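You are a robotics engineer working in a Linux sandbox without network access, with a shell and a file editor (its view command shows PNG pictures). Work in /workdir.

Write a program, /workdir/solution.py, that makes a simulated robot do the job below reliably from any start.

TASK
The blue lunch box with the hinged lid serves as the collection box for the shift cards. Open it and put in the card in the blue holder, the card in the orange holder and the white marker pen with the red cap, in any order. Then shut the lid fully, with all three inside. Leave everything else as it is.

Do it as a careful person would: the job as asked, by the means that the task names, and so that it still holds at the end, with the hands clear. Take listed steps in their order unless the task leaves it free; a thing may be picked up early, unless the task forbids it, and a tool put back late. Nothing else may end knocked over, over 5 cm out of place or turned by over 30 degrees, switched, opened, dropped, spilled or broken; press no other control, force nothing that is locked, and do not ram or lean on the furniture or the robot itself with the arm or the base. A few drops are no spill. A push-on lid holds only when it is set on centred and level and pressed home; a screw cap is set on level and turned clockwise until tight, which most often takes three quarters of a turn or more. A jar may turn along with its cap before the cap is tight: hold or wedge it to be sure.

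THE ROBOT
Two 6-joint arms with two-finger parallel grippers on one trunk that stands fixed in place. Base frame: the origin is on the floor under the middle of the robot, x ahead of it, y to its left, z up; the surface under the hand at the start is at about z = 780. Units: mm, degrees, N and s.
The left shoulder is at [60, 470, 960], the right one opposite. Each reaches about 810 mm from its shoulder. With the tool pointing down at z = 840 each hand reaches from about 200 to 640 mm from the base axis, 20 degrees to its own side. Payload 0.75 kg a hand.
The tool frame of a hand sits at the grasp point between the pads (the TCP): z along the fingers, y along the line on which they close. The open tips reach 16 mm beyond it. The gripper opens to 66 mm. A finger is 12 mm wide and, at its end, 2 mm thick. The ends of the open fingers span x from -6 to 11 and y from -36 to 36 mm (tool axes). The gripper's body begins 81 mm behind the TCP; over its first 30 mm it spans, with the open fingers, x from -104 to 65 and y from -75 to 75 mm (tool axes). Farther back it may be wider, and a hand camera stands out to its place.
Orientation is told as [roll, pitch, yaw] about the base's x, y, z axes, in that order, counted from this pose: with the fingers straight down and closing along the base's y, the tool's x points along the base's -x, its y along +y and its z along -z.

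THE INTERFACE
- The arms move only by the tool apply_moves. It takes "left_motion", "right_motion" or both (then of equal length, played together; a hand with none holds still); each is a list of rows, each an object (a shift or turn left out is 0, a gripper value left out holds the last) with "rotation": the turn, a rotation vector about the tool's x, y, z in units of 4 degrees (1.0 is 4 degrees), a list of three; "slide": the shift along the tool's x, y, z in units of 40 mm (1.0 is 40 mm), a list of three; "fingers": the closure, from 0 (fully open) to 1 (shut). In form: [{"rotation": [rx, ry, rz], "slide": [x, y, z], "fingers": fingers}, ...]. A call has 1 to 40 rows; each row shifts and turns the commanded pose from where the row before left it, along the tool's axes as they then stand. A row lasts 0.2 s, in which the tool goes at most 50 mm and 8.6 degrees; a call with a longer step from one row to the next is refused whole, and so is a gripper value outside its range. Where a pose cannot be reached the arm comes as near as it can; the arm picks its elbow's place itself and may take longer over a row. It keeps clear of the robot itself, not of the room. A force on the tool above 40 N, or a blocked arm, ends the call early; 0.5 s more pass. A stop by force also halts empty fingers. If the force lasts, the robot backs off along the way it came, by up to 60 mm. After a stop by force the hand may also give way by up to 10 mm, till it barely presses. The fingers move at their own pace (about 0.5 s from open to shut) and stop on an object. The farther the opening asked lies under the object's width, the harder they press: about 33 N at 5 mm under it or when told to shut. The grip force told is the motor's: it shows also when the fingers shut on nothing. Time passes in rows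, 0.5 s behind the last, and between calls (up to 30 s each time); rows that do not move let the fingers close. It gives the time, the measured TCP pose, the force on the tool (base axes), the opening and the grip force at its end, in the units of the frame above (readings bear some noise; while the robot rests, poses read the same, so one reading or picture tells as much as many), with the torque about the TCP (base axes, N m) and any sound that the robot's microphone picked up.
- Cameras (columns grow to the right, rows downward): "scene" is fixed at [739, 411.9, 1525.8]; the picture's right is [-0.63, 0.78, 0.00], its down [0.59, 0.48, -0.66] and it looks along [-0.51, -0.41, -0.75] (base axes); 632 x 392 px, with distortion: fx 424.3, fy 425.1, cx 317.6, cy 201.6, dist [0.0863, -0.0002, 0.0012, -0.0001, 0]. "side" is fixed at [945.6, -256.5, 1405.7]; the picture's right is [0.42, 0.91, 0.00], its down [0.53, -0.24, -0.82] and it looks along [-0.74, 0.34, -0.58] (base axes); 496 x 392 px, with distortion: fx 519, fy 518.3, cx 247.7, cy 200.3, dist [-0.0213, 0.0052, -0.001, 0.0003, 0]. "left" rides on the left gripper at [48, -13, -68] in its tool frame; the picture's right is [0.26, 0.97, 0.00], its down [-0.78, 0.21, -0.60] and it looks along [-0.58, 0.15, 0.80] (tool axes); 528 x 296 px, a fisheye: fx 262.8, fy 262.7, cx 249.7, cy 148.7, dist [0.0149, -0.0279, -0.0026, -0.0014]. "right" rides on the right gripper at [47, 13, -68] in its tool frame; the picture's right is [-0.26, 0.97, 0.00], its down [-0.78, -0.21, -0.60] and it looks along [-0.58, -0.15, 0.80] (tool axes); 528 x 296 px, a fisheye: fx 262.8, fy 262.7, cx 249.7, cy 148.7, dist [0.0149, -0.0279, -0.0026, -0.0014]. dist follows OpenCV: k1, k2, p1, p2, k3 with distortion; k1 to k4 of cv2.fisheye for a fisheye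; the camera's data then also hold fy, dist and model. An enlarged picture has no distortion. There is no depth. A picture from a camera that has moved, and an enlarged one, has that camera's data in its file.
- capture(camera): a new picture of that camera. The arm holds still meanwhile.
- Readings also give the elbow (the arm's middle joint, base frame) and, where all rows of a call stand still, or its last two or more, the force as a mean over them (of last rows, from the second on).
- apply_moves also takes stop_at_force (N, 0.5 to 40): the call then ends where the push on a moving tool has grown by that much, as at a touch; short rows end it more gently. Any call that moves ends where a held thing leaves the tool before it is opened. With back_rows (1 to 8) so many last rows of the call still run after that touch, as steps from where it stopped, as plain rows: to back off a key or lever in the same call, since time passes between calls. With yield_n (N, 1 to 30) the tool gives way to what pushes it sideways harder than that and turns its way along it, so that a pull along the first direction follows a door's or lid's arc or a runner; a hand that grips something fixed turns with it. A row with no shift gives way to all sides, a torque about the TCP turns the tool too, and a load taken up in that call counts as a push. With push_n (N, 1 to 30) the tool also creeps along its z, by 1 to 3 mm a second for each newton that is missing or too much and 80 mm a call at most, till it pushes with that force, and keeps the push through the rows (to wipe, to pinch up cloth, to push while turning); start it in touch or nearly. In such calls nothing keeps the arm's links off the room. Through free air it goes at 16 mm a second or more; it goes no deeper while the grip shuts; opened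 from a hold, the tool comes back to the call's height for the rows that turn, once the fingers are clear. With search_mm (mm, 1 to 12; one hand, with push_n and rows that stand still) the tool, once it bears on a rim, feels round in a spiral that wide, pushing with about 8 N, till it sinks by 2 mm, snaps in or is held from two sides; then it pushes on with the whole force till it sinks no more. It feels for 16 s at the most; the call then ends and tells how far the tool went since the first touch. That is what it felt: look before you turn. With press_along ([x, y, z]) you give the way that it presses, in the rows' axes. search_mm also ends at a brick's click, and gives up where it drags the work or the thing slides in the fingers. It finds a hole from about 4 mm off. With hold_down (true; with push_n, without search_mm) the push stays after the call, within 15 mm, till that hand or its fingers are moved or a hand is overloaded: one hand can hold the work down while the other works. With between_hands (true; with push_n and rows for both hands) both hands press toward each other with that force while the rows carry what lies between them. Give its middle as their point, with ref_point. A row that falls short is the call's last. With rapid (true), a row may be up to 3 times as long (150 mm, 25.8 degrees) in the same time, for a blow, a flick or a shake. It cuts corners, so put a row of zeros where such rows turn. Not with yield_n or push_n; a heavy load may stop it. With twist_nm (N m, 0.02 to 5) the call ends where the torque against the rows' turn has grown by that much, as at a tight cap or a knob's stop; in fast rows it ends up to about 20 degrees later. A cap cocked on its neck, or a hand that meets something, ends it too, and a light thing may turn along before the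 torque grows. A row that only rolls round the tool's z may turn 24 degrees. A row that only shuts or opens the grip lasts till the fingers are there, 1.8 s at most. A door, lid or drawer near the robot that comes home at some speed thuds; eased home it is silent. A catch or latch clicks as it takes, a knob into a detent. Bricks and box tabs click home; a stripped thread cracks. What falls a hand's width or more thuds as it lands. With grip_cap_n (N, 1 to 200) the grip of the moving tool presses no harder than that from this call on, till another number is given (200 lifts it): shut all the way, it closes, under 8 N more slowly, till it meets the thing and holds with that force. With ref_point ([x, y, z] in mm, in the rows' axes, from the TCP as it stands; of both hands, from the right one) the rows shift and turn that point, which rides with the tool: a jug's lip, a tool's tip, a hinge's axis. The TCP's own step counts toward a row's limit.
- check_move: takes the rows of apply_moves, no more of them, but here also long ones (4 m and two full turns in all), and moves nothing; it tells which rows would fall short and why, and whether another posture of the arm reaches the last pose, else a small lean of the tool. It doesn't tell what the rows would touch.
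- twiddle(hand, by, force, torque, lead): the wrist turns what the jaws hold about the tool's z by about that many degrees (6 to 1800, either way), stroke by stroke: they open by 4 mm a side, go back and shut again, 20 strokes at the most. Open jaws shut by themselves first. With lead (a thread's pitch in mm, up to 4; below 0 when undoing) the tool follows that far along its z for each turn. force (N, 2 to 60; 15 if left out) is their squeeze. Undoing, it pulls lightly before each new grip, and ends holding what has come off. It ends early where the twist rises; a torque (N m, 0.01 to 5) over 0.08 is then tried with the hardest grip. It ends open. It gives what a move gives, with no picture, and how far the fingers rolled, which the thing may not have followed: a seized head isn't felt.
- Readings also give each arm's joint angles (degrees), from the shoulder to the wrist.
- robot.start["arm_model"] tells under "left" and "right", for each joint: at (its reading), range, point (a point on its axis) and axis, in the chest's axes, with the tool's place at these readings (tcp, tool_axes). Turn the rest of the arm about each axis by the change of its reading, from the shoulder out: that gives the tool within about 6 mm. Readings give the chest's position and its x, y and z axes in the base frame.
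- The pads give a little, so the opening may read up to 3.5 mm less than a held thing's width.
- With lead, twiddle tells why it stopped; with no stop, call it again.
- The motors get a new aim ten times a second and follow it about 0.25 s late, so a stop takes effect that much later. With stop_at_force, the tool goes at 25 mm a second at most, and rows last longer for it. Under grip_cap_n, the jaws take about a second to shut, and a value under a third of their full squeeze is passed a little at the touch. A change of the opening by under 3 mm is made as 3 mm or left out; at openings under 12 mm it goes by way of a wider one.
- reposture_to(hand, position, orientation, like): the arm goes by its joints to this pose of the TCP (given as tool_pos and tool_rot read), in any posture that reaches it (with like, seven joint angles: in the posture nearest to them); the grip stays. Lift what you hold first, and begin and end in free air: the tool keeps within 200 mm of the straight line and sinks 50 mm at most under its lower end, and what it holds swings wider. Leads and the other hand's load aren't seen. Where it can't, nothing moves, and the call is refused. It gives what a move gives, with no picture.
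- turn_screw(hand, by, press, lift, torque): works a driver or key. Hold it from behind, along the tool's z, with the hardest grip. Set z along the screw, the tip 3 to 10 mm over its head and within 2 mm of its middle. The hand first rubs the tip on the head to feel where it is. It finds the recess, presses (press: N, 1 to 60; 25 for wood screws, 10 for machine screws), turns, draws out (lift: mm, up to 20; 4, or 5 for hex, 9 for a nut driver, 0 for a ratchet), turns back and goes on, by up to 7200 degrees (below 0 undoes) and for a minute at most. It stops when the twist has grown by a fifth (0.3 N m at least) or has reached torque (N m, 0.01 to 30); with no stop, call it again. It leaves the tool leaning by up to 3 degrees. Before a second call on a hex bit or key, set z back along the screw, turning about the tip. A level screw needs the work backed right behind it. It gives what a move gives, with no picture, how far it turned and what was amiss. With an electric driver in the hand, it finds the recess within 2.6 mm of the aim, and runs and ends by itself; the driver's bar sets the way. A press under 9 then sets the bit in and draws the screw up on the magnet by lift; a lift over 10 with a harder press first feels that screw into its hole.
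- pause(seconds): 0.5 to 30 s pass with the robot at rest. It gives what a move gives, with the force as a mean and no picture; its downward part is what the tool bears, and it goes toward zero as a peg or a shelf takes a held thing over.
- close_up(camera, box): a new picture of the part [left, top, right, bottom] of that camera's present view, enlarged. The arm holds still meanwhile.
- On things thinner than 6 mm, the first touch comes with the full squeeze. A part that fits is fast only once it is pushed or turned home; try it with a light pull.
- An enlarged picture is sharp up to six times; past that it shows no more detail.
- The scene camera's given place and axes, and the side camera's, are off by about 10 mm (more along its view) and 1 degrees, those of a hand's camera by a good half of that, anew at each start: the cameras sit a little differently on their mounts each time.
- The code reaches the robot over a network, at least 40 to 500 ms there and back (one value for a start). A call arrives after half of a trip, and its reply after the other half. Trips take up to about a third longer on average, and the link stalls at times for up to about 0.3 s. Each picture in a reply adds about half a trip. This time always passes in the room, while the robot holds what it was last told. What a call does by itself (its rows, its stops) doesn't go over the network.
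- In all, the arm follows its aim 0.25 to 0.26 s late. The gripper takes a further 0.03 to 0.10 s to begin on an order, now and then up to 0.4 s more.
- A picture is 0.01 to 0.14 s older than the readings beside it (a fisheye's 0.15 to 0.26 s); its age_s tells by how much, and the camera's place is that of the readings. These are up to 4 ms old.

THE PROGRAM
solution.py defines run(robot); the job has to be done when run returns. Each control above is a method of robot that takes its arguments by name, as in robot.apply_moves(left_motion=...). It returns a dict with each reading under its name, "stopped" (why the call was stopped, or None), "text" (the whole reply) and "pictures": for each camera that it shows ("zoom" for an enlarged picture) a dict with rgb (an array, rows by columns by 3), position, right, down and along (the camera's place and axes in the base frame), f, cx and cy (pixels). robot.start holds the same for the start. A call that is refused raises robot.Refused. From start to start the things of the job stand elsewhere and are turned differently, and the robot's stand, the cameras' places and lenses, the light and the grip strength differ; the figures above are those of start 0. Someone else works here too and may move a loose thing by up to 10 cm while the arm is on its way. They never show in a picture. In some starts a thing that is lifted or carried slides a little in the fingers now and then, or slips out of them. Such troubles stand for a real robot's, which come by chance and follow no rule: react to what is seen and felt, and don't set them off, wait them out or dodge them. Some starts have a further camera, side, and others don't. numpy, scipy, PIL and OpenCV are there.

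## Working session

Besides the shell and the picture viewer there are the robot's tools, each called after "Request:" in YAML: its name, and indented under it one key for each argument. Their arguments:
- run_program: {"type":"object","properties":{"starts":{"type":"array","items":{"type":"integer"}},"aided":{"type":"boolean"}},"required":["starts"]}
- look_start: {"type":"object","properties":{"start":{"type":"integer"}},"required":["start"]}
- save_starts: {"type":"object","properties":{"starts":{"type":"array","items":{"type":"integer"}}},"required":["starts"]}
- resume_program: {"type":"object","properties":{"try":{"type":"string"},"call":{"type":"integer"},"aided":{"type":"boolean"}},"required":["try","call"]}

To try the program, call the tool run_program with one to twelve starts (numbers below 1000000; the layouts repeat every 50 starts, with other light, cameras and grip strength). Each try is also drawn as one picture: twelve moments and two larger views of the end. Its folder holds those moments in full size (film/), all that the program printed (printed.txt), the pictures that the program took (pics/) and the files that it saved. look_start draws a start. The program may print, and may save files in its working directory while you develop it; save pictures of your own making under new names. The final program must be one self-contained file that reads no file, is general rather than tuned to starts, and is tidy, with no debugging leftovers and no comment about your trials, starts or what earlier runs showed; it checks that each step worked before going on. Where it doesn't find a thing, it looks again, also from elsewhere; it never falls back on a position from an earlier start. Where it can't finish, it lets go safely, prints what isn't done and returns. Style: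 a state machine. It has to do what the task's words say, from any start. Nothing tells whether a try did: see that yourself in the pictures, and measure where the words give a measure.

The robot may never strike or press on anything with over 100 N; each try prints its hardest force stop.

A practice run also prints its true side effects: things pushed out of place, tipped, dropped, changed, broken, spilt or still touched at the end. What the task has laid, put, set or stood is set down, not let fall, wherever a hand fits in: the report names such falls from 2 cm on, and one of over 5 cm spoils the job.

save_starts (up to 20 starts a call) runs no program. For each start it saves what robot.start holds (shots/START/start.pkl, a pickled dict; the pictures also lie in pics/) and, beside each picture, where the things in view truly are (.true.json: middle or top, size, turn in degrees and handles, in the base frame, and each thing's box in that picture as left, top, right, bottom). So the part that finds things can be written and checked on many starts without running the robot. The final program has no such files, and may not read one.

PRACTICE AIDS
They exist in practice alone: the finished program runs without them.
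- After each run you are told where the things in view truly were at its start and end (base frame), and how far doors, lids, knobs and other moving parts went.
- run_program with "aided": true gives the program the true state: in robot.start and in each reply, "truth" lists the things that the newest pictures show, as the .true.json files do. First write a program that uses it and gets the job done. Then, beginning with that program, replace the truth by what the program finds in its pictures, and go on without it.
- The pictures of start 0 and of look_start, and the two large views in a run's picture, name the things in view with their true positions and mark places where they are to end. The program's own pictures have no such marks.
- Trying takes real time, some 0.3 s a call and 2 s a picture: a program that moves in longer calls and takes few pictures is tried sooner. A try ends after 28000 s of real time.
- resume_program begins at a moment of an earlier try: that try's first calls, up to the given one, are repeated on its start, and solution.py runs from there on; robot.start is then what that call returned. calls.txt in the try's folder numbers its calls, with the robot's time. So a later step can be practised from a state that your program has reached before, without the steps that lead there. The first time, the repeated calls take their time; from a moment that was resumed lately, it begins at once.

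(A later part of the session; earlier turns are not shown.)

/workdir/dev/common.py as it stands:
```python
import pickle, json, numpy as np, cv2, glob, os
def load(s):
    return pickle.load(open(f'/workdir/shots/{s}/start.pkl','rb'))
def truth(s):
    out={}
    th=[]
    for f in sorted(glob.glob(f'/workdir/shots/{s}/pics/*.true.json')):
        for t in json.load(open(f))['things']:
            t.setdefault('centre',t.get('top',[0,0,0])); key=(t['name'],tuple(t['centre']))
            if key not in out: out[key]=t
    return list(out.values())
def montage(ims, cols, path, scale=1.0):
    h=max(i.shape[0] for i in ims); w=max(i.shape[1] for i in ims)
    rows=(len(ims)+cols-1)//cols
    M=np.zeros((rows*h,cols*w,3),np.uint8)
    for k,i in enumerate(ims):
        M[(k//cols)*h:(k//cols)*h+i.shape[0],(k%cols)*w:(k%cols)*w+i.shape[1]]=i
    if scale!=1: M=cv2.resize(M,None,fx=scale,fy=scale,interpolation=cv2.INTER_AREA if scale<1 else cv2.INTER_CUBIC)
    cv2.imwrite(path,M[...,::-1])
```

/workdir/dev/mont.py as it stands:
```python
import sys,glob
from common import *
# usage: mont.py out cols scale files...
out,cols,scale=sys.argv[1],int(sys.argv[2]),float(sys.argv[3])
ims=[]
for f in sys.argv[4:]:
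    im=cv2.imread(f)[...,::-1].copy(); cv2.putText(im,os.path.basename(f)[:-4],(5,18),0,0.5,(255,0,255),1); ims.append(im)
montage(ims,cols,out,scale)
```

```bash
cd /workdir; sed -n '85,200p' solution.py; cat runs/010_start0/printed.txt; python dev/mont.py tmp/m.png 3 1 runs/010_start0/pics/0{16,35,53,66,77,78}_zoom.png
```

```text
        H=np.array(lid['pivot']); u=-np.cross(lid['axis'],Z); return H,u/np.linalg.norm(u),lid['now']
    H,u,_=state(); print(H,u)
    def pose(al,r,n,be,s):
        # contact point s mm up the -x edge of the shut fingers
        R=rpy([0,-(90-be),0]); al=np.radians(al)
        c=H+r*(np.cos(al)*u+np.sin(al)*Z)+n*(-np.sin(al)*u+np.cos(al)*Z)
        return c-R@np.array([-1.5-s*np.sin(np.radians(22)),0,16-s*np.cos(np.radians(22))]),R
    for be,s,full in [(68,18,0),(58,22,0),(50,20,1)]:
        H,u,_=state()
        p,R=pose(0,165,4,be,s); L.joint(p+[0,0,70],R,f=1); L.line([(p,R)]); L.show('ready')
        H0=H.copy()
        for r in range(152,134,-2):
            L.line([pose(0,r,4,be,s)],v=2)
            if np.linalg.norm(state()[0]-H0)>0.9: break
        L.show('touch %d'%r); H=H0+(r-146)*u
        for al in [3,6,12]+([20,30,40,50,60,70,80,90,95] if full else []):
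            L.line([pose(al,146-0.1*min(al,20),4,be if al<12 else max(30,be-(al-12)*0.7),s)],v=3); L.show(str((be,al)))
            if al in (12,40,70): zoom(robot,'scene',[500,66,860],60,50); robot.capture(camera='left')
        if not full:
            L.line([pose(1,146,4,be,s)],v=3); L.line([pose(0,165,4,be,s)],v=5); L.show('back')
            L.line([(L.p+[0,0,70],L.R)])
    L.line([(L.p-L.R[:,2]*50,L.R)]); L.show()
    L.joint(np.array([420,66,1000.]),rpy([0,-15,0]),f=0); robot.capture(camera='left')
    L.joint(np.array([300,330,1080.]),rpy([0,0,0]))
    zoom(robot,'scene',[560,66,870],100,90); zoom(robot,'side',[560,66,870],110,110)
    for d in [560,575,585,592,598,560]:
        L.joint(np.array([60+np.sqrt(d*d-140**2),470,900]),rpy([0,0,0])); L.show(str(d))
    pickle.dump(LOG,open('log.pkl','wb'))
[598.  66. 824.] [-1. -0. -0.]
ready t 8.4 err [ 1.6 -0.3  2. ] q [ 54.  39.  80. -23.  50.  68.] F [3.1, -4.5, 5.2] stop None lid -0.0 box ([527.0, 66.0, 801.0], -90.0, 0) []
touch 142 t 16.5 err [-1.6 -1.3  2.9] q [ 52.  41.  75. -22.  52.  64.] F [-14.6, 16.9, 2.5] stop None lid -0.0 box ([528.0, 65.0, 801.0], -90.0, 0) []
(68, 3) t 17.6 err [-1.8  0.3 -1.7] q [ 52.  41.  75. -22.  53.  64.] F [6.3, -8.4, -7.8] stop None lid 0.2 box ([528.0, 65.0, 802.0], -90.0, 0) []
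(68, 6) t 19.2 err [-1.1 -1.   1.1] q [ 52.  40.  74. -21.  54.  63.] F [-2.4, 2.8, -9.8] stop None lid -0.0 box ([530.0, 65.0, 801.0], -90.0, 0) []
(68, 12) t 21.0 err [-0.5  0.3  1.9] q [ 52.  39.  73. -21.  56.  62.] F [-1.7, 2.1, -9.1] stop None lid -0.0 box ([532.0, 65.0, 801.0], -90.0, 0) []
back t 27.2 err [-0.9 -0.7  3.8] q [ 54.  39.  79. -23.  51.  67.] F [2.8, -3.5, 5.8] stop None lid -0.0 box ([534.0, 63.0, 801.0], -89.0, 0) []
ready t 33.8 err [ 0.9 -1.6  3. ] q [ 57.  39.  83. -38.  45.  82.] F [2.4, -4.3, 6.4] stop None lid -0.0 box ([534.0, 63.0, 801.0], -89.0, 0) []
touch 144 t 40.7 err [-0.2 -0.4  3. ] q [ 55.  41.  80. -37.  45.  78.] F [-12.3, 16.4, 3.2] stop None lid -0.0 box ([534.0, 63.0, 801.0], -89.0, 0) []
(58, 3) t 41.8 err [-0.9 -0.6  1.3] q [ 55.  41.  80. -36.  46.  77.] F [-1.7, 1.5, -9.8] stop None lid 2.1 box ([534.0, 63.0, 801.0], -89.0, 0) []
(58, 6) t 43.2 err [ 0.4 -0.6  2.1] q [ 54.  40.  79. -36.  47.  76.] F [-2.6, 2.4, -10.4] stop None lid 4.9 box ([536.0, 62.0, 802.0], -89.0, 0) []
(58, 12) t 45.0 err [-0.3 -0.4  1.2] q [ 54.  39.  78. -35.  49.  74.] F [-2.3, 3.3, -10.4] stop None lid 10.0 box ([538.0, 62.0, 801.0], -89.0, 0) []
back t 50.2 err [2.3 0.7 3.8] q [ 56.  39.  83. -39.  45.  82.] F [11.4, -17.8, -6.1] stop None lid -0.0 box ([538.0, 62.0, 801.0], -89.0, 0) []
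ready t 57.1 err [ 0.9 -1.   2.6] q [ 58.  40.  86. -53.  44.  95.] F [-0.8, -0.2, 5.3] stop None lid -0.0 box ([538.0, 62.0, 801.0], -89.0, 0) []
touch 146 t 63.2 err [ 1.6 -2.1  5.2] q [ 56.  41.  83. -51.  43.  91.] F [-8.9, 13.0, 4.6] stop None lid -0.0 box ([539.0, 62.0, 801.0], -89.0, 0) []
(50, 3) t 64.3 err [-0.3 -0.6  2.6] q [ 57.  40.  83. -50.  44.  90.] F [10.8, -17.4, -9.6] stop None lid 0.3 box ([539.0, 62.0, 802.0], -89.0, 0) []
(50, 6) t 65.5 err [1.2 0.7 1.4] q [ 56.  40.  83. -49.  45.  89.] F [-1.6, 2.0, -10.2] stop None lid 2.5 box ([542.0, 62.0, 801.0], -89.0, 0) []
(50, 12) t 67.2 err [-0.5 -1.   2.4] q [ 56.  39.  82. -48.  46.  86.] F [-0.8, 1.8, -9.4] stop None lid 8.6 box ([542.0, 62.0, 801.0], -89.0, 0) []
(50, 20) t 70.2 err [ 0.8 -0.1  3.8] q [ 56.  37.  83. -55.  46.  92.] F [12.1, -19.1, -6.7] stop None lid 17.1 box ([545.0, 62.0, 801.0], -90.0, 0) []
(50, 30) t 72.5 err [-0.3 -0.7  2.5] q [ 57.  36.  84. -65.  47.  99.] F [9.6, -12.7, -6.8] stop None lid 25.9 box ([548.0, 62.0, 801.0], -90.0, 0) []
(50, 40) t 74.9 err [ 0.4 -0.2  2.2] q [ 57.  37.  83. -74.  49. 105.] F [-11.1, 16.5, 2.7] stop None lid 35.3 box ([551.0, 62.0, 801.0], -90.0, 0) []
(50, 50) t 78.0 err [-0.1 -0.7  1. ] q [ 55.  37.  79. -72.  48. 100.] F [-12.3, 13.4, 1.3] stop None lid 44.7 box ([553.0, 62.0, 801.0], -91.0, 0) []
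(50, 60) t 80.6 err [ 0.1 -1.   4.2] q [ 53.  38.  74. -68.  48.  94.] F [-14.1, 15.5, 2.3] stop None lid 55.8 box ([554.0, 62.0, 801.0], -90.0, 0) []
(50, 70) t 83.1 err [2.2 0.6 2.2] q [ 51.  40.  68. -66.  47.  89.] F [-16.0, 17.2, 0.3] stop None lid 66.7 box ([554.0, 62.0, 801.0], -90.0, 0) []
(50, 80) t 86.2 err [ 1.1 -0.7  2.7] q [ 49.  43.  61. -63.  47.  83.] F [-16.6, 19.8, -0.2] stop None lid 78.4 box ([554.0, 62.0, 801.0], -90.0, 0) []
(50, 90) t 88.8 err [1.6 0.4 1.5] q [ 47.  48.  54. -59.  48.  77.] F [-20.6, 20.0, -1.4] stop None lid 105.0 box ([554.0, 62.0, 801.0], -90.0, 0) []
(50, 95) t 90.3 err [1.9 0.1 1.2] q [ 46.  50.  49. -57.  48.  74.] F [-21.7, 20.9, -1.5] stop None lid 105.0 box ([554.0, 62.0, 801.0], -90.0, 0) []
 t 92.5 err [2.4 1.1 5. ] q [ 49.  41.  60. -59.  49.  79.] F [19.9, -20.9, -1.9] stop None lid 105.0 box ([554.0, 62.0, 801.0], -90.0, 0) []
560 t 103.5 err [ 0.1 -1.2 -3.2] q [-0. 43. 56.  1. 82. -0.] F [-24.6, -0.3, -1.3] stop None lid 105.0 box ([554.0, 62.0, 801.0], -90.0, 0) []
575 t 104.6 err [ 0.1 -1.2 -3.6] q [-0. 47. 47.  1. 86. -0.] F [-32.4, 0.9, -4.5] stop None lid 105.0 box ([554.0, 62.0, 801.0], -90.0, 0) []
585 t 105.8 err [-0.2 -1.  -4.1] q [-0. 51. 41.  1. 89. -0.] F [-32.9, 0.0, -5.7] stop None lid 105.0 box ([554.0, 62.0, 801.0], -90.0, 0) []
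592 t 106.8 err [ 0.5 -1.2 -3.7] q [-0. 54. 34.  1. 92. -0.] F [-35.8, -0.1, -4.8] stop None lid 105.0 box ([554.0, 62.0, 801.0], -90.0, 0) []
598 t 107.8 err [ 0.6 -1.2 -3.9] q [-0. 57. 28.  1. 95.  0.] F [-34.4, -0.6, -4.5] stop None lid 105.0 box ([554.0, 62.0, 801.0], -90.0, 0) []
560 t 109.9 err [ 0.4 -1.  -3. ] q [-0. 42. 56.  1. 82. -0.] F [30.6, -0.8, 0.5] stop None lid 105.0 box ([554.0, 62.0, 801.0], -90.0, 0) []
```

View /workdir/start0/pics/000_scene.png

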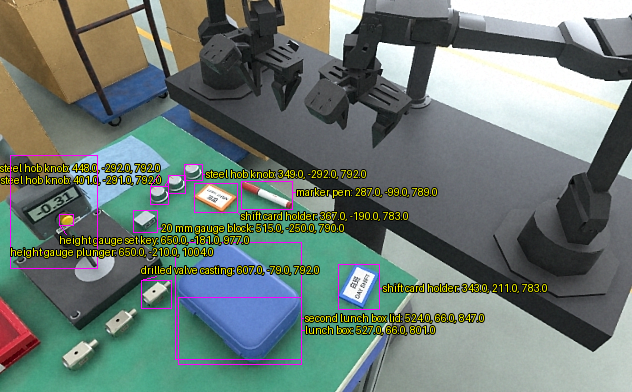

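View /workdir/tmp/m.png

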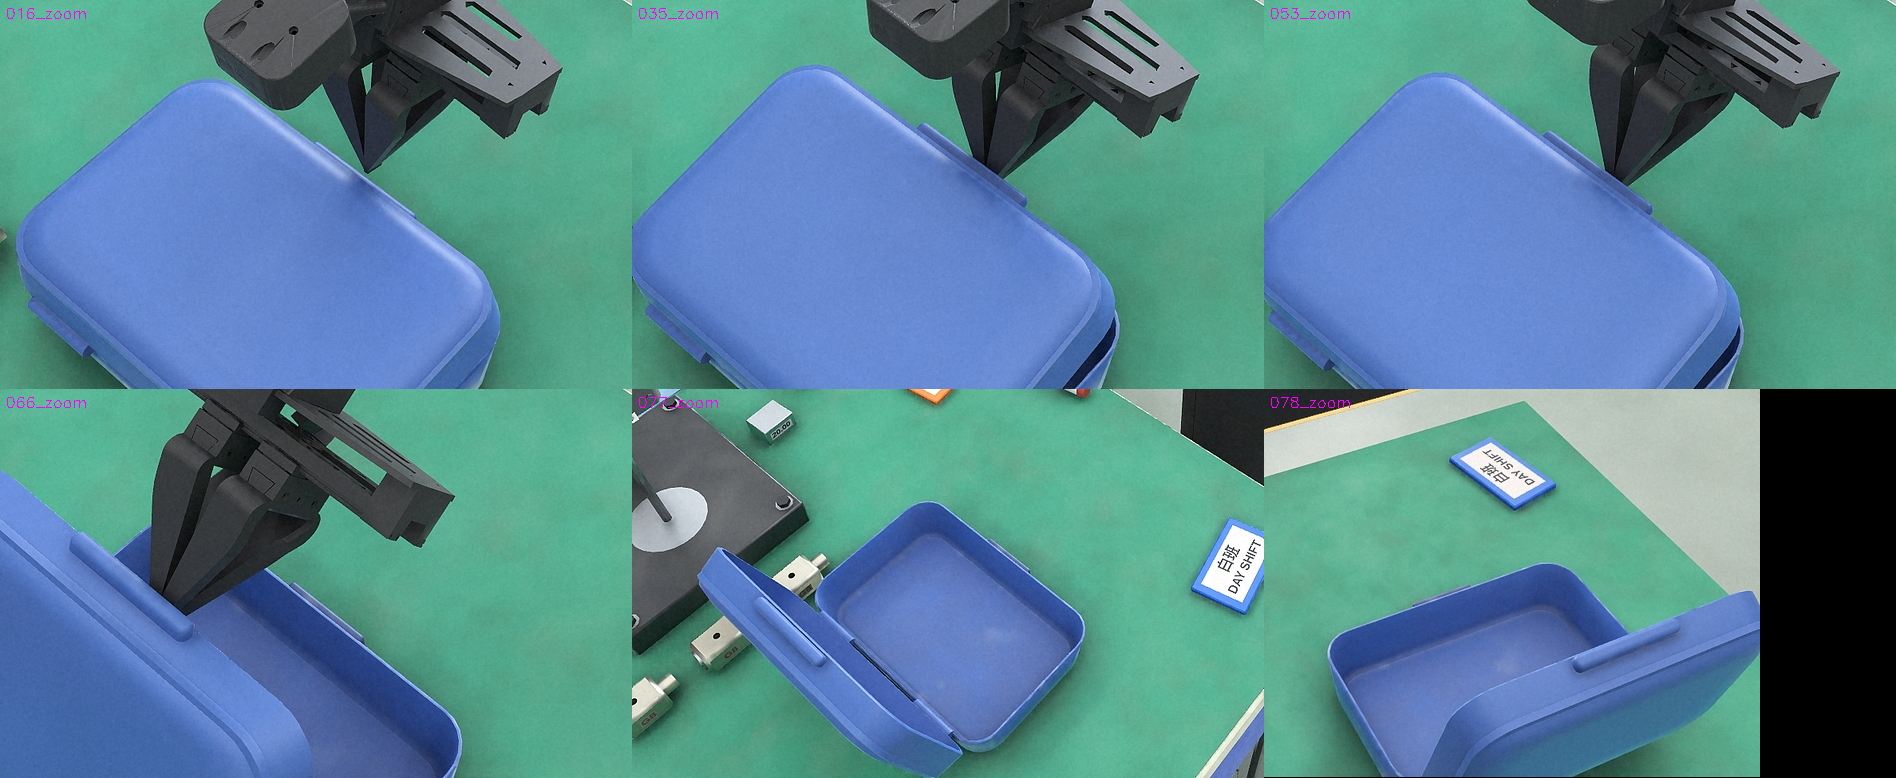

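```bash
cd /workdir; python dev/mont.py tmp/m2.png 3 1.2 runs/010_start0/pics/0{00,17,54,60,67,75}_left.png; python - <<'E'
import sys; sys.path.insert(0,'dev')
from common import *
ims=[load(s)['pictures']['scene']['rgb'] for s in range(12)]
montage(ims,3,'tmp/m3.png',1.0)
E
```

```text
(no output)
```

View /workdir/tmp/m2.png

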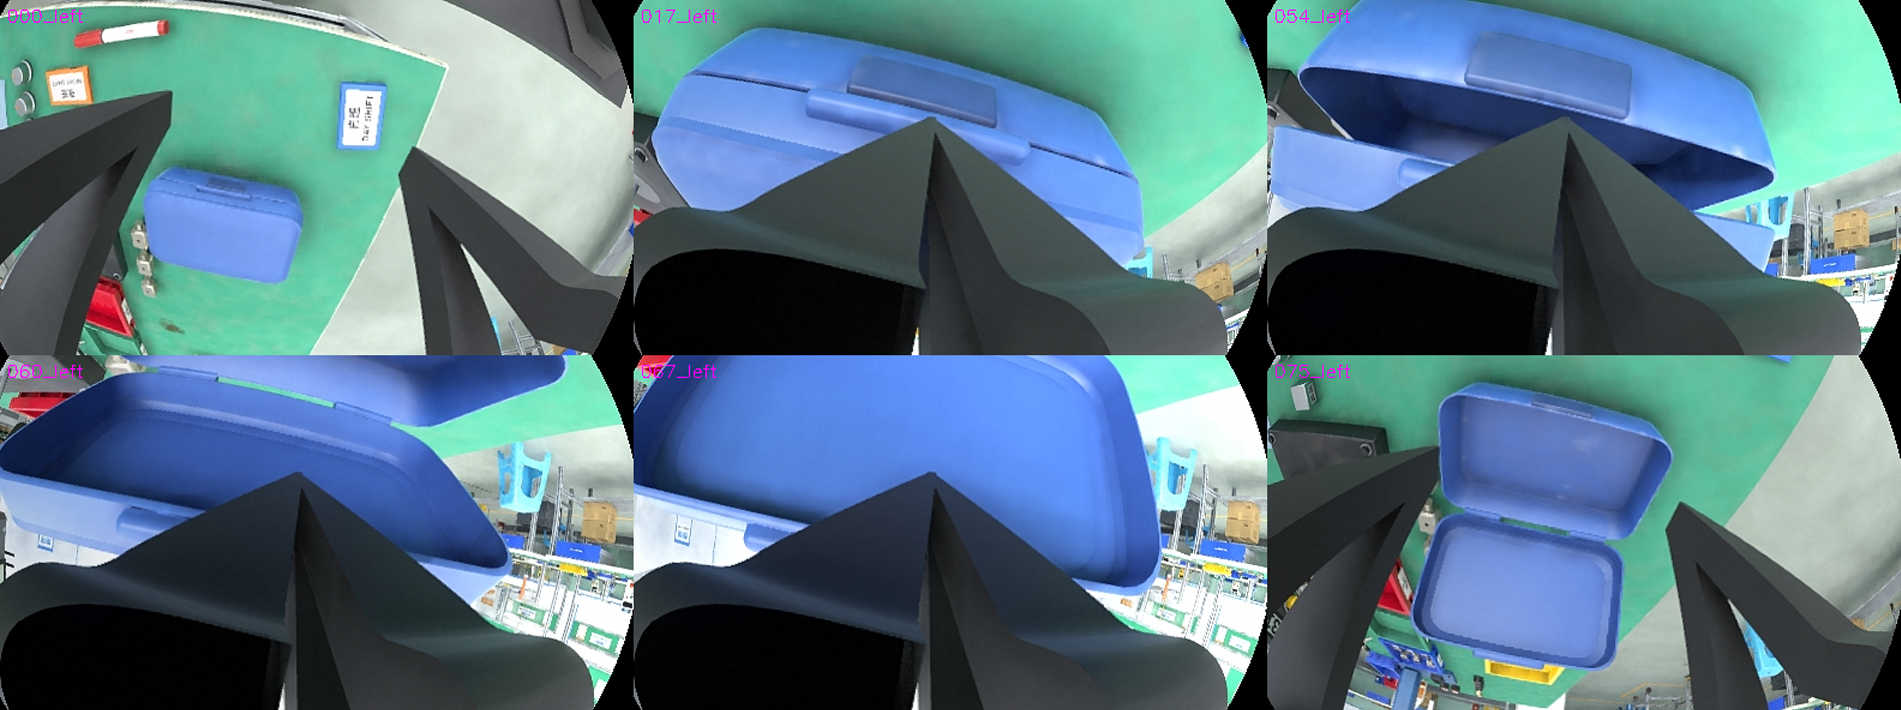

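View /workdir/tmp/m3.png

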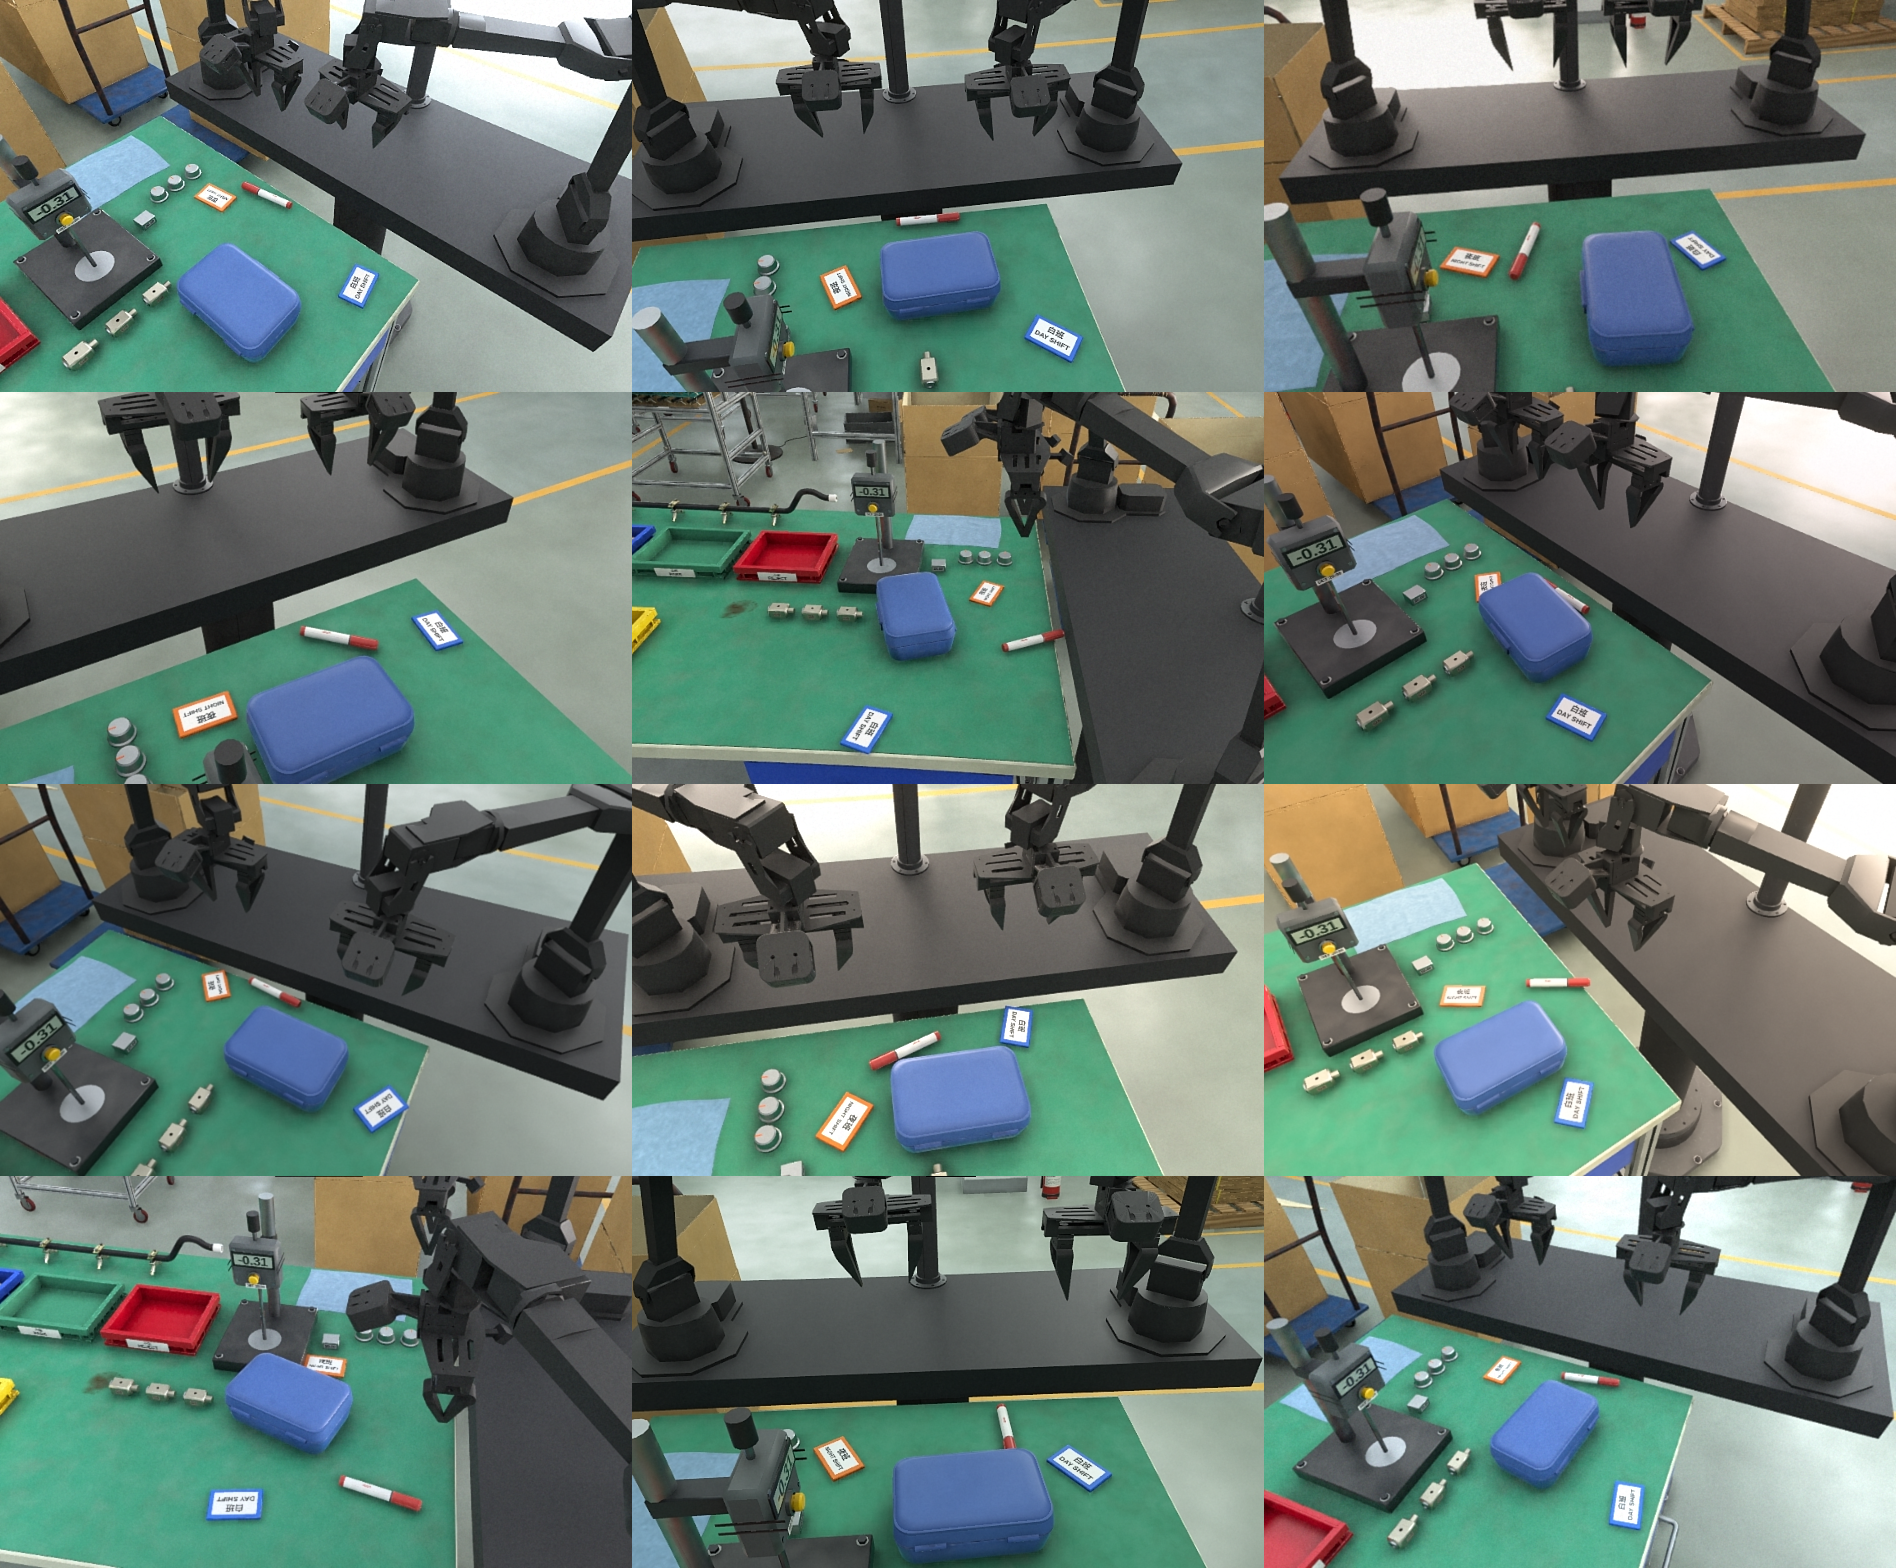

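```bash
cd /workdir; cat > dev/lay.py <<'E'
import sys; sys.path.insert(0,'/workdir/dev')
from common import *
def layout(s):
    T=truth(s); L={}
    lid=[t for t in T if 'lid' in t['name'] and 'pivot' in t][0]; u=-np.cross(lid['axis'],[0,0,1]); u/=np.linalg.norm(u)
    c=np.array(lid['pivot'])+71*u
    L['box']=np.array([c[0],c[1],np.degrees(np.arctan2(u[1],u[0]))])
    cs=sorted([t for t in T if t['name']=='shift card holder'],key=lambda t:-t['centre'][1])
    for n,t in zip(['blue','orange'],cs): L[n]=np.array([*t['centre'][:2],t['yaw']])
    t=[t for t in T if t['name']=='marker pen'][0]; L['pen']=np.array([*t['centre'][:2],t['yaw']])
    g=[t for t in T if 'plunger' in t['name']]
    L['gauge']=np.array(g[0]['centre'][:2]) if g else None
    L['small']=[(t['name'],t['centre'],t['size'],t.get('yaw',0)) for t in T if 'size' in t and t['name'] not in('shift card holder','marker pen','lunch box')]
    return L
if __name__=='__main__':
  for s in range(40):
    L=layout(s); b=L['box']; a=np.radians(b[2]); lip=b[:2]+75*np.array([np.cos(a),np.sin(a)])
    d=lambda p:(int(np.hypot(p[0]-60,p[1]-470)),int(np.hypot(p[0]-60,p[1]+470)))
    print(s,'box',np.round(b).astype(int),'lip',d(lip),'ctr',d(b),'| B',L['blue'].astype(int),d(L['blue']),'O',L['orange'].astype(int),d(L['orange']),'P',L['pen'].astype(int),d(L['pen']),'G',L['gauge'])
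E
python dev/lay.py
```

```text
0 box [ 527   66 -180] lip (562, 664) ctr (617, 710) | B [ 343  211 -168] (383, 737) O [ 367 -190  -82] (727, 415) P [287 -99 -80] (612, 434) G [ 650. -210.]
1 box [ 392   33 -179] lip (508, 563) ctr (549, 602) | B [527 213  50] (533, 827) O [ 367 -153 -159] (694, 441) P [223  29  89] (470, 524) G [ 600. -210.]
2 box [552  17 -93] lip (718, 638) ctr (668, 692) | B [ 437  159 -157] (488, 733) O [ 414 -234   66] (787, 425) P [ 402 -140  -18] (699, 475) G [ 650. -260.]
3 box [493 -33 178] lip (615, 567) ctr (663, 615) | B [391 239  -7] (403, 782) O [ 371 -177  -95] (717, 427) P [334  74  47] (481, 609) G [ 650. -210.]
4 box [497  31  17] lip (658, 729) ctr (619, 664) | B [542 303  72] (510, 910) O [ 343  -99 -112] (635, 466) P [ 247   67 -156] (444, 568) G [ 600. -160.]
5 box [360   4  -9] lip (606, 595) ctr (554, 561) | B [425 184 107] (463, 748) O [ 339 -174 -123] (701, 406) P [247 -39 -86] (542, 469) G [ 600. -210.]
6 box [371  66 177] lip (463, 590) ctr (509, 619) | B [374 258 -30] (378, 792) O [ 253 -185 -137] (682, 344) P [219 -52  83] (545, 447) G [ 600. -210.]
7 box [ 395   10 -180] lip (528, 545) ctr (569, 585) | B [251 148 -21] (374, 646) O [ 388 -174  -36] (722, 441) P [274 -65 -70] (576, 458) G [ 600. -210.]
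8 box [480  16 -91] lip (674, 586) ctr (618, 642) | B [ 412  149 -135] (476, 712) O [ 477 -180  146] (772, 507) P [295 -96 147] (612, 441) G [ 650. -260.]
9 box [ 508  -87 -109] lip (757, 526) ctr (715, 589) | B [551 119  11] (603, 766) O [ 466 -230  180] (809, 471) P [325  61 169] (487, 593) G [ 600. -260.]
10 box [ 473   51 -177] lip (542, 617) ctr (588, 664) | B [382 229  37] (402, 769) O [ 338 -152   31] (681, 422) P [300 126   1] (419, 642) G [ 600. -160.]
11 box [447   4 -97] lip (659, 549) ctr (605, 611) | B [ 519  195 -168] (535, 808) O [ 293 -194  177] (703, 361) P [251  16 101] (492, 522) G [ 600. -260.]
12 box [533 166 -93] lip (603, 731) ctr (562, 792) | B [408 307  73] (384, 851) O [ 391 -103 -111] (661, 494) P [364 160  96] (434, 699) G [ 650. -160.]
13 box [456 -27 174] lip (585, 553) ctr (635, 594) | B [412 196 123] (446, 753) O [ 392 -192   -1] (740, 433) P [ 248   -8 -142] (513, 498) G [ 600. -210.]
14 box [ 477   16 -177] lip (571, 591) ctr (616, 640) | B [650 153 -63] (669, 858) O [ 460 -174   76] (758, 497) P [ 320 -121   -6] (645, 435) G [ 600. -260.]
15 box [ 440   99 -180] lip (480, 645) ctr (531, 684) | B [ 550  254 -176] (535, 874) O [313 -70 167] (596, 473) P [ 284  210 -156] (343, 715) G [ 600. -160.]
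16 box [522 -26   2] lip (729, 698) ctr (677, 640) | B [ 667  203 -175] (663, 906) O [ 340 -194 -137] (720, 393) P [276 110 106] (419, 618) G [ 600. -210.]
17 box [479 127 -88] lip (593, 671) ctr (541, 729) | B [476 278   6] (458, 855) O [ 327 -178  -81] (700, 395) P [ 294   71 -151] (462, 589) G [ 600. -210.]
18 box [449  49  12] lip (615, 707) ctr (573, 648) | B [489 262  17] (476, 848) O [ 362 -168  -18] (705, 427) P [320  -9 -94] (545, 529) G [ 700. -210.]
19 box [ 482  -11 -178] lip (595, 573) ctr (639, 623) | B [563 196 -47] (572, 834) O [ 443 -191 -158] (763, 473) P [ 337 -138 -104] (668, 432) G [ 600. -260.]
20 box [440  57  80] lip (518, 717) ctr (561, 649) | B [676 215  92] (666, 921) O [528 -91 -11] (730, 602) P [343 -96 -42] (632, 469) G [ 600. -210.]
21 box [ 513   68 -167] lip (566, 644) ctr (605, 702) | B [671 179 -39] (676, 891) O [ 340 -105   33] (639, 460) P [347 138 130] (438, 672) G [ 600. -210.]
22 box [ 490   51 -180] lip (549, 630) ctr (600, 675) | B [473 218 163] (483, 802) O [ 346  -98 -137] (635, 469) P [321  34 107] (508, 567) G [ 650. -210.]
23 box [ 527   60 -180] lip (567, 659) ctr (621, 706) | B [443 252   0] (440, 817) O [394 -75 176] (639, 517) P [379 124  75] (470, 674) G [ 600. -160.]
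24 box [ 375  -40 -180] lip (563, 492) ctr (599, 533) | B [342 141 101] (433, 672) O [ 302 -253  134] (762, 325) P [266 -15 -91] (526, 499) G [ 600. -260.]
25 box [ 448   10 -180] lip (556, 573) ctr (601, 617) | B [292 208  37] (349, 716) O [ 436 -163  -65] (736, 485) P [288 -81 107] (596, 450) G [ 650. -210.]
26 box [496   2   3] lip (690, 697) ctr (639, 642) | B [482 212 148] (494, 802) O [ 318 -121    4] (644, 434) P [299  -7 -59] (533, 521) G [ 650. -210.]
27 box [621  31  86] lip (673, 807) ctr (712, 751) | B [392 156 143] (456, 708) O [ 414 -236 -175] (789, 424) P [ 294 -160   92] (672, 388) G [ 650. -260.]
28 box [440 -17 173] lip (567, 553) ctr (617, 590) | B [448 199 -84] (473, 773) O [ 353 -199  -45] (730, 399) P [285 -52  60] (568, 474) G [ 650. -210.]
29 box [499  68 -91] lip (646, 636) ctr (594, 694) | B [410 261 158] (407, 810) O [ 437 -162 -138] (735, 486) P [303 -91 -37] (611, 450) G [ 600. -210.]
30 box [ 563  -40 -180] lip (665, 606) ctr (716, 661) | B [592 154 109] (618, 820) O [ 377 -276  173] (810, 371) P [413  86  14] (521, 658) G [ 600. -260.]
31 box [435 175  -9] lip (543, 777) ctr (477, 746) | B [247 279  52] (267, 771) O [ 255 -112   47] (613, 407) P [ 255  103 -144] (415, 605) G [ 600. -160.]
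32 box [ 527   71 -155] lip (587, 646) ctr (614, 714) | B [541 259  41] (525, 873) O [ 406 -152 -144] (711, 469) P [329  75 162] (477, 607) G [ 650. -160.]
33 box [366  31  -6] lip (586, 622) ctr (535, 586) | B [472 232  31] (475, 813) O [ 345 -201  161] (729, 391) P [222  45  74] (454, 539) G [ 600. -210.]
34 box [525 146   2] lip (628, 821) ctr (566, 771) | B [645 242 -79] (627, 921) O [ 333 -152 -120] (679, 419) P [ 318   93 -127] (456, 619) G [ 600. -210.]
35 box [398  -9 179] lip (546, 531) ctr (586, 571) | B [450 168  67] (493, 747) O [ 385 -182 -133] (728, 434) P [248  -8 -57] (513, 498) G [ 600. -210.]
36 box [524 187   7] lip (603, 857) ctr (543, 804) | B [ 636  428 -173] (577, 1066) O [326 100 -78] (455, 629) P [333 340 -54] (302, 854) G None
37 box [ 456   10 -180] lip (560, 577) ctr (606, 622) | B [ 429  199 -109] (457, 764) O [ 334 -203  -17] (726, 382) P [ 309  -37 -108] (564, 499) G [ 650. -210.]
38 box [ 453    9 -169] lip (572, 564) ctr (605, 620) | B [338 199  81] (388, 724) O [ 285 -143  -13] (652, 396) P [270  55   0] (465, 565) G [ 600. -210.]
39 box [547  73 -93] lip (674, 672) ctr (628, 729) | B [453 222   2] (464, 795) O [ 323 -216    0] (734, 365) P [298  59 -38] (474, 580) G [ 600. -210.]
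```

```bash
cd /workdir; python - <<'E'
import sys; sys.path.insert(0,'dev')
from common import *
ims=[load(s)['pictures'][c]['rgb'] for s in range(0,40,2) for c in (['left'] if s%4 else ['right'])]
montage(ims,4,'tmp/m3.png',0.9)
ims=[load(s)['pictures']['side']['rgb'] for s in range(24,40)]
montage(ims,4,'tmp/m4.png',0.9)
for s in (0,1,2,3):
  for c,p in load(s)['pictures'].items(): print(s,c,p['rgb'].shape,{k:(np.round(v,3).tolist() if not isinstance(v,str) else v) for k,v in p.items() if k in('f','fy','cx','cy','dist','position')})
E
```

```text
0 scene (392, 632, 3) {'position': [739.0, 411.9, 1525.8], 'f': 424.3, 'cx': 317.6, 'cy': 201.6, 'fy': 425.1, 'dist': [0.086, -0.0, 0.001, -0.0, 0.0]}
0 right (296, 528, 3) {'position': [234.1, -57.4, 1139.3], 'f': 262.8, 'cx': 249.7, 'cy': 148.7, 'fy': 262.7, 'dist': [0.015, -0.028, -0.003, -0.001]}
0 left (296, 528, 3) {'position': [214.2, 111.0, 1141.4], 'f': 262.8, 'cx': 249.7, 'cy': 148.7, 'fy': 262.7, 'dist': [0.015, -0.028, -0.003, -0.001]}
0 side (392, 496, 3) {'position': [945.6, -256.5, 1405.7], 'f': 519.0, 'cx': 247.7, 'cy': 200.3, 'fy': 518.3, 'dist': [-0.021, 0.005, -0.001, 0.0, 0.0]}
1 scene (392, 632, 3) {'position': [943.1, -15.5, 1524.4], 'f': 480.8, 'cx': 317.6, 'cy': 201.6, 'fy': 481.7, 'dist': [0.086, -0.0, 0.001, -0.0, 0.0]}
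1 right (296, 528, 3) {'position': [219.7, -100.0, 1141.0], 'f': 262.8, 'cx': 249.7, 'cy': 148.7, 'fy': 262.7, 'dist': [0.015, -0.028, -0.003, -0.001]}
1 left (296, 528, 3) {'position': [266.7, 153.7, 1141.6], 'f': 262.8, 'cx': 249.7, 'cy': 148.7, 'fy': 262.7, 'dist': [0.015, -0.028, -0.003, -0.001]}
1 side (392, 496, 3) {'position': [201.6, -905.3, 1744.7], 'f': 519.0, 'cx': 247.7, 'cy': 200.3, 'fy': 518.3, 'dist': [-0.021, 0.005, -0.001, 0.0, 0.0]}
2 scene (392, 632, 3) {'position': [1069.0, -110.4, 1366.1], 'f': 477.7, 'cx': 317.6, 'cy': 201.6, 'fy': 478.6, 'dist': [0.086, -0.0, 0.001, -0.0, 0.0]}
2 right (296, 528, 3) {'position': [223.6, -89.2, 1140.3], 'f': 262.8, 'cx': 249.7, 'cy': 148.7, 'fy': 262.7, 'dist': [0.015, -0.028, -0.003, -0.001]}
2 left (296, 528, 3) {'position': [231.5, 71.1, 1140.9], 'f': 262.8, 'cx': 249.7, 'cy': 148.7, 'fy': 262.7, 'dist': [0.015, -0.028, -0.003, -0.001]}
2 side (392, 496, 3) {'position': [591.8, -685.8, 1366.3], 'f': 468.0, 'cx': 247.7, 'cy': 200.3, 'fy': 467.3, 'dist': [-0.021, 0.005, -0.001, 0.0, 0.0]}
3 scene (392, 632, 3) {'position': [881.4, -262.5, 1437.6], 'f': 525.5, 'cx': 317.6, 'cy': 201.6, 'fy': 526.5, 'dist': [0.086, -0.0, 0.001, -0.0, 0.0]}
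3 right (296, 528, 3) {'position': [218.0, -104.8, 1180.0], 'f': 262.8, 'cx': 249.7, 'cy': 148.7, 'fy': 262.7, 'dist': [0.015, -0.028, -0.003, -0.001]}
3 left (296, 528, 3) {'position': [214.2, 112.0, 1141.3], 'f': 262.8, 'cx': 249.7, 'cy': 148.7, 'fy': 262.7, 'dist': [0.015, -0.028, -0.003, -0.001]}
3 side (392, 496, 3) {'position': [802.6, 417.4, 1446.6], 'f': 458.1, 'cx': 247.7, 'cy': 200.3, 'fy': 457.5, 'dist': [-0.021, 0.005, -0.001, 0.0, 0.0]}
```

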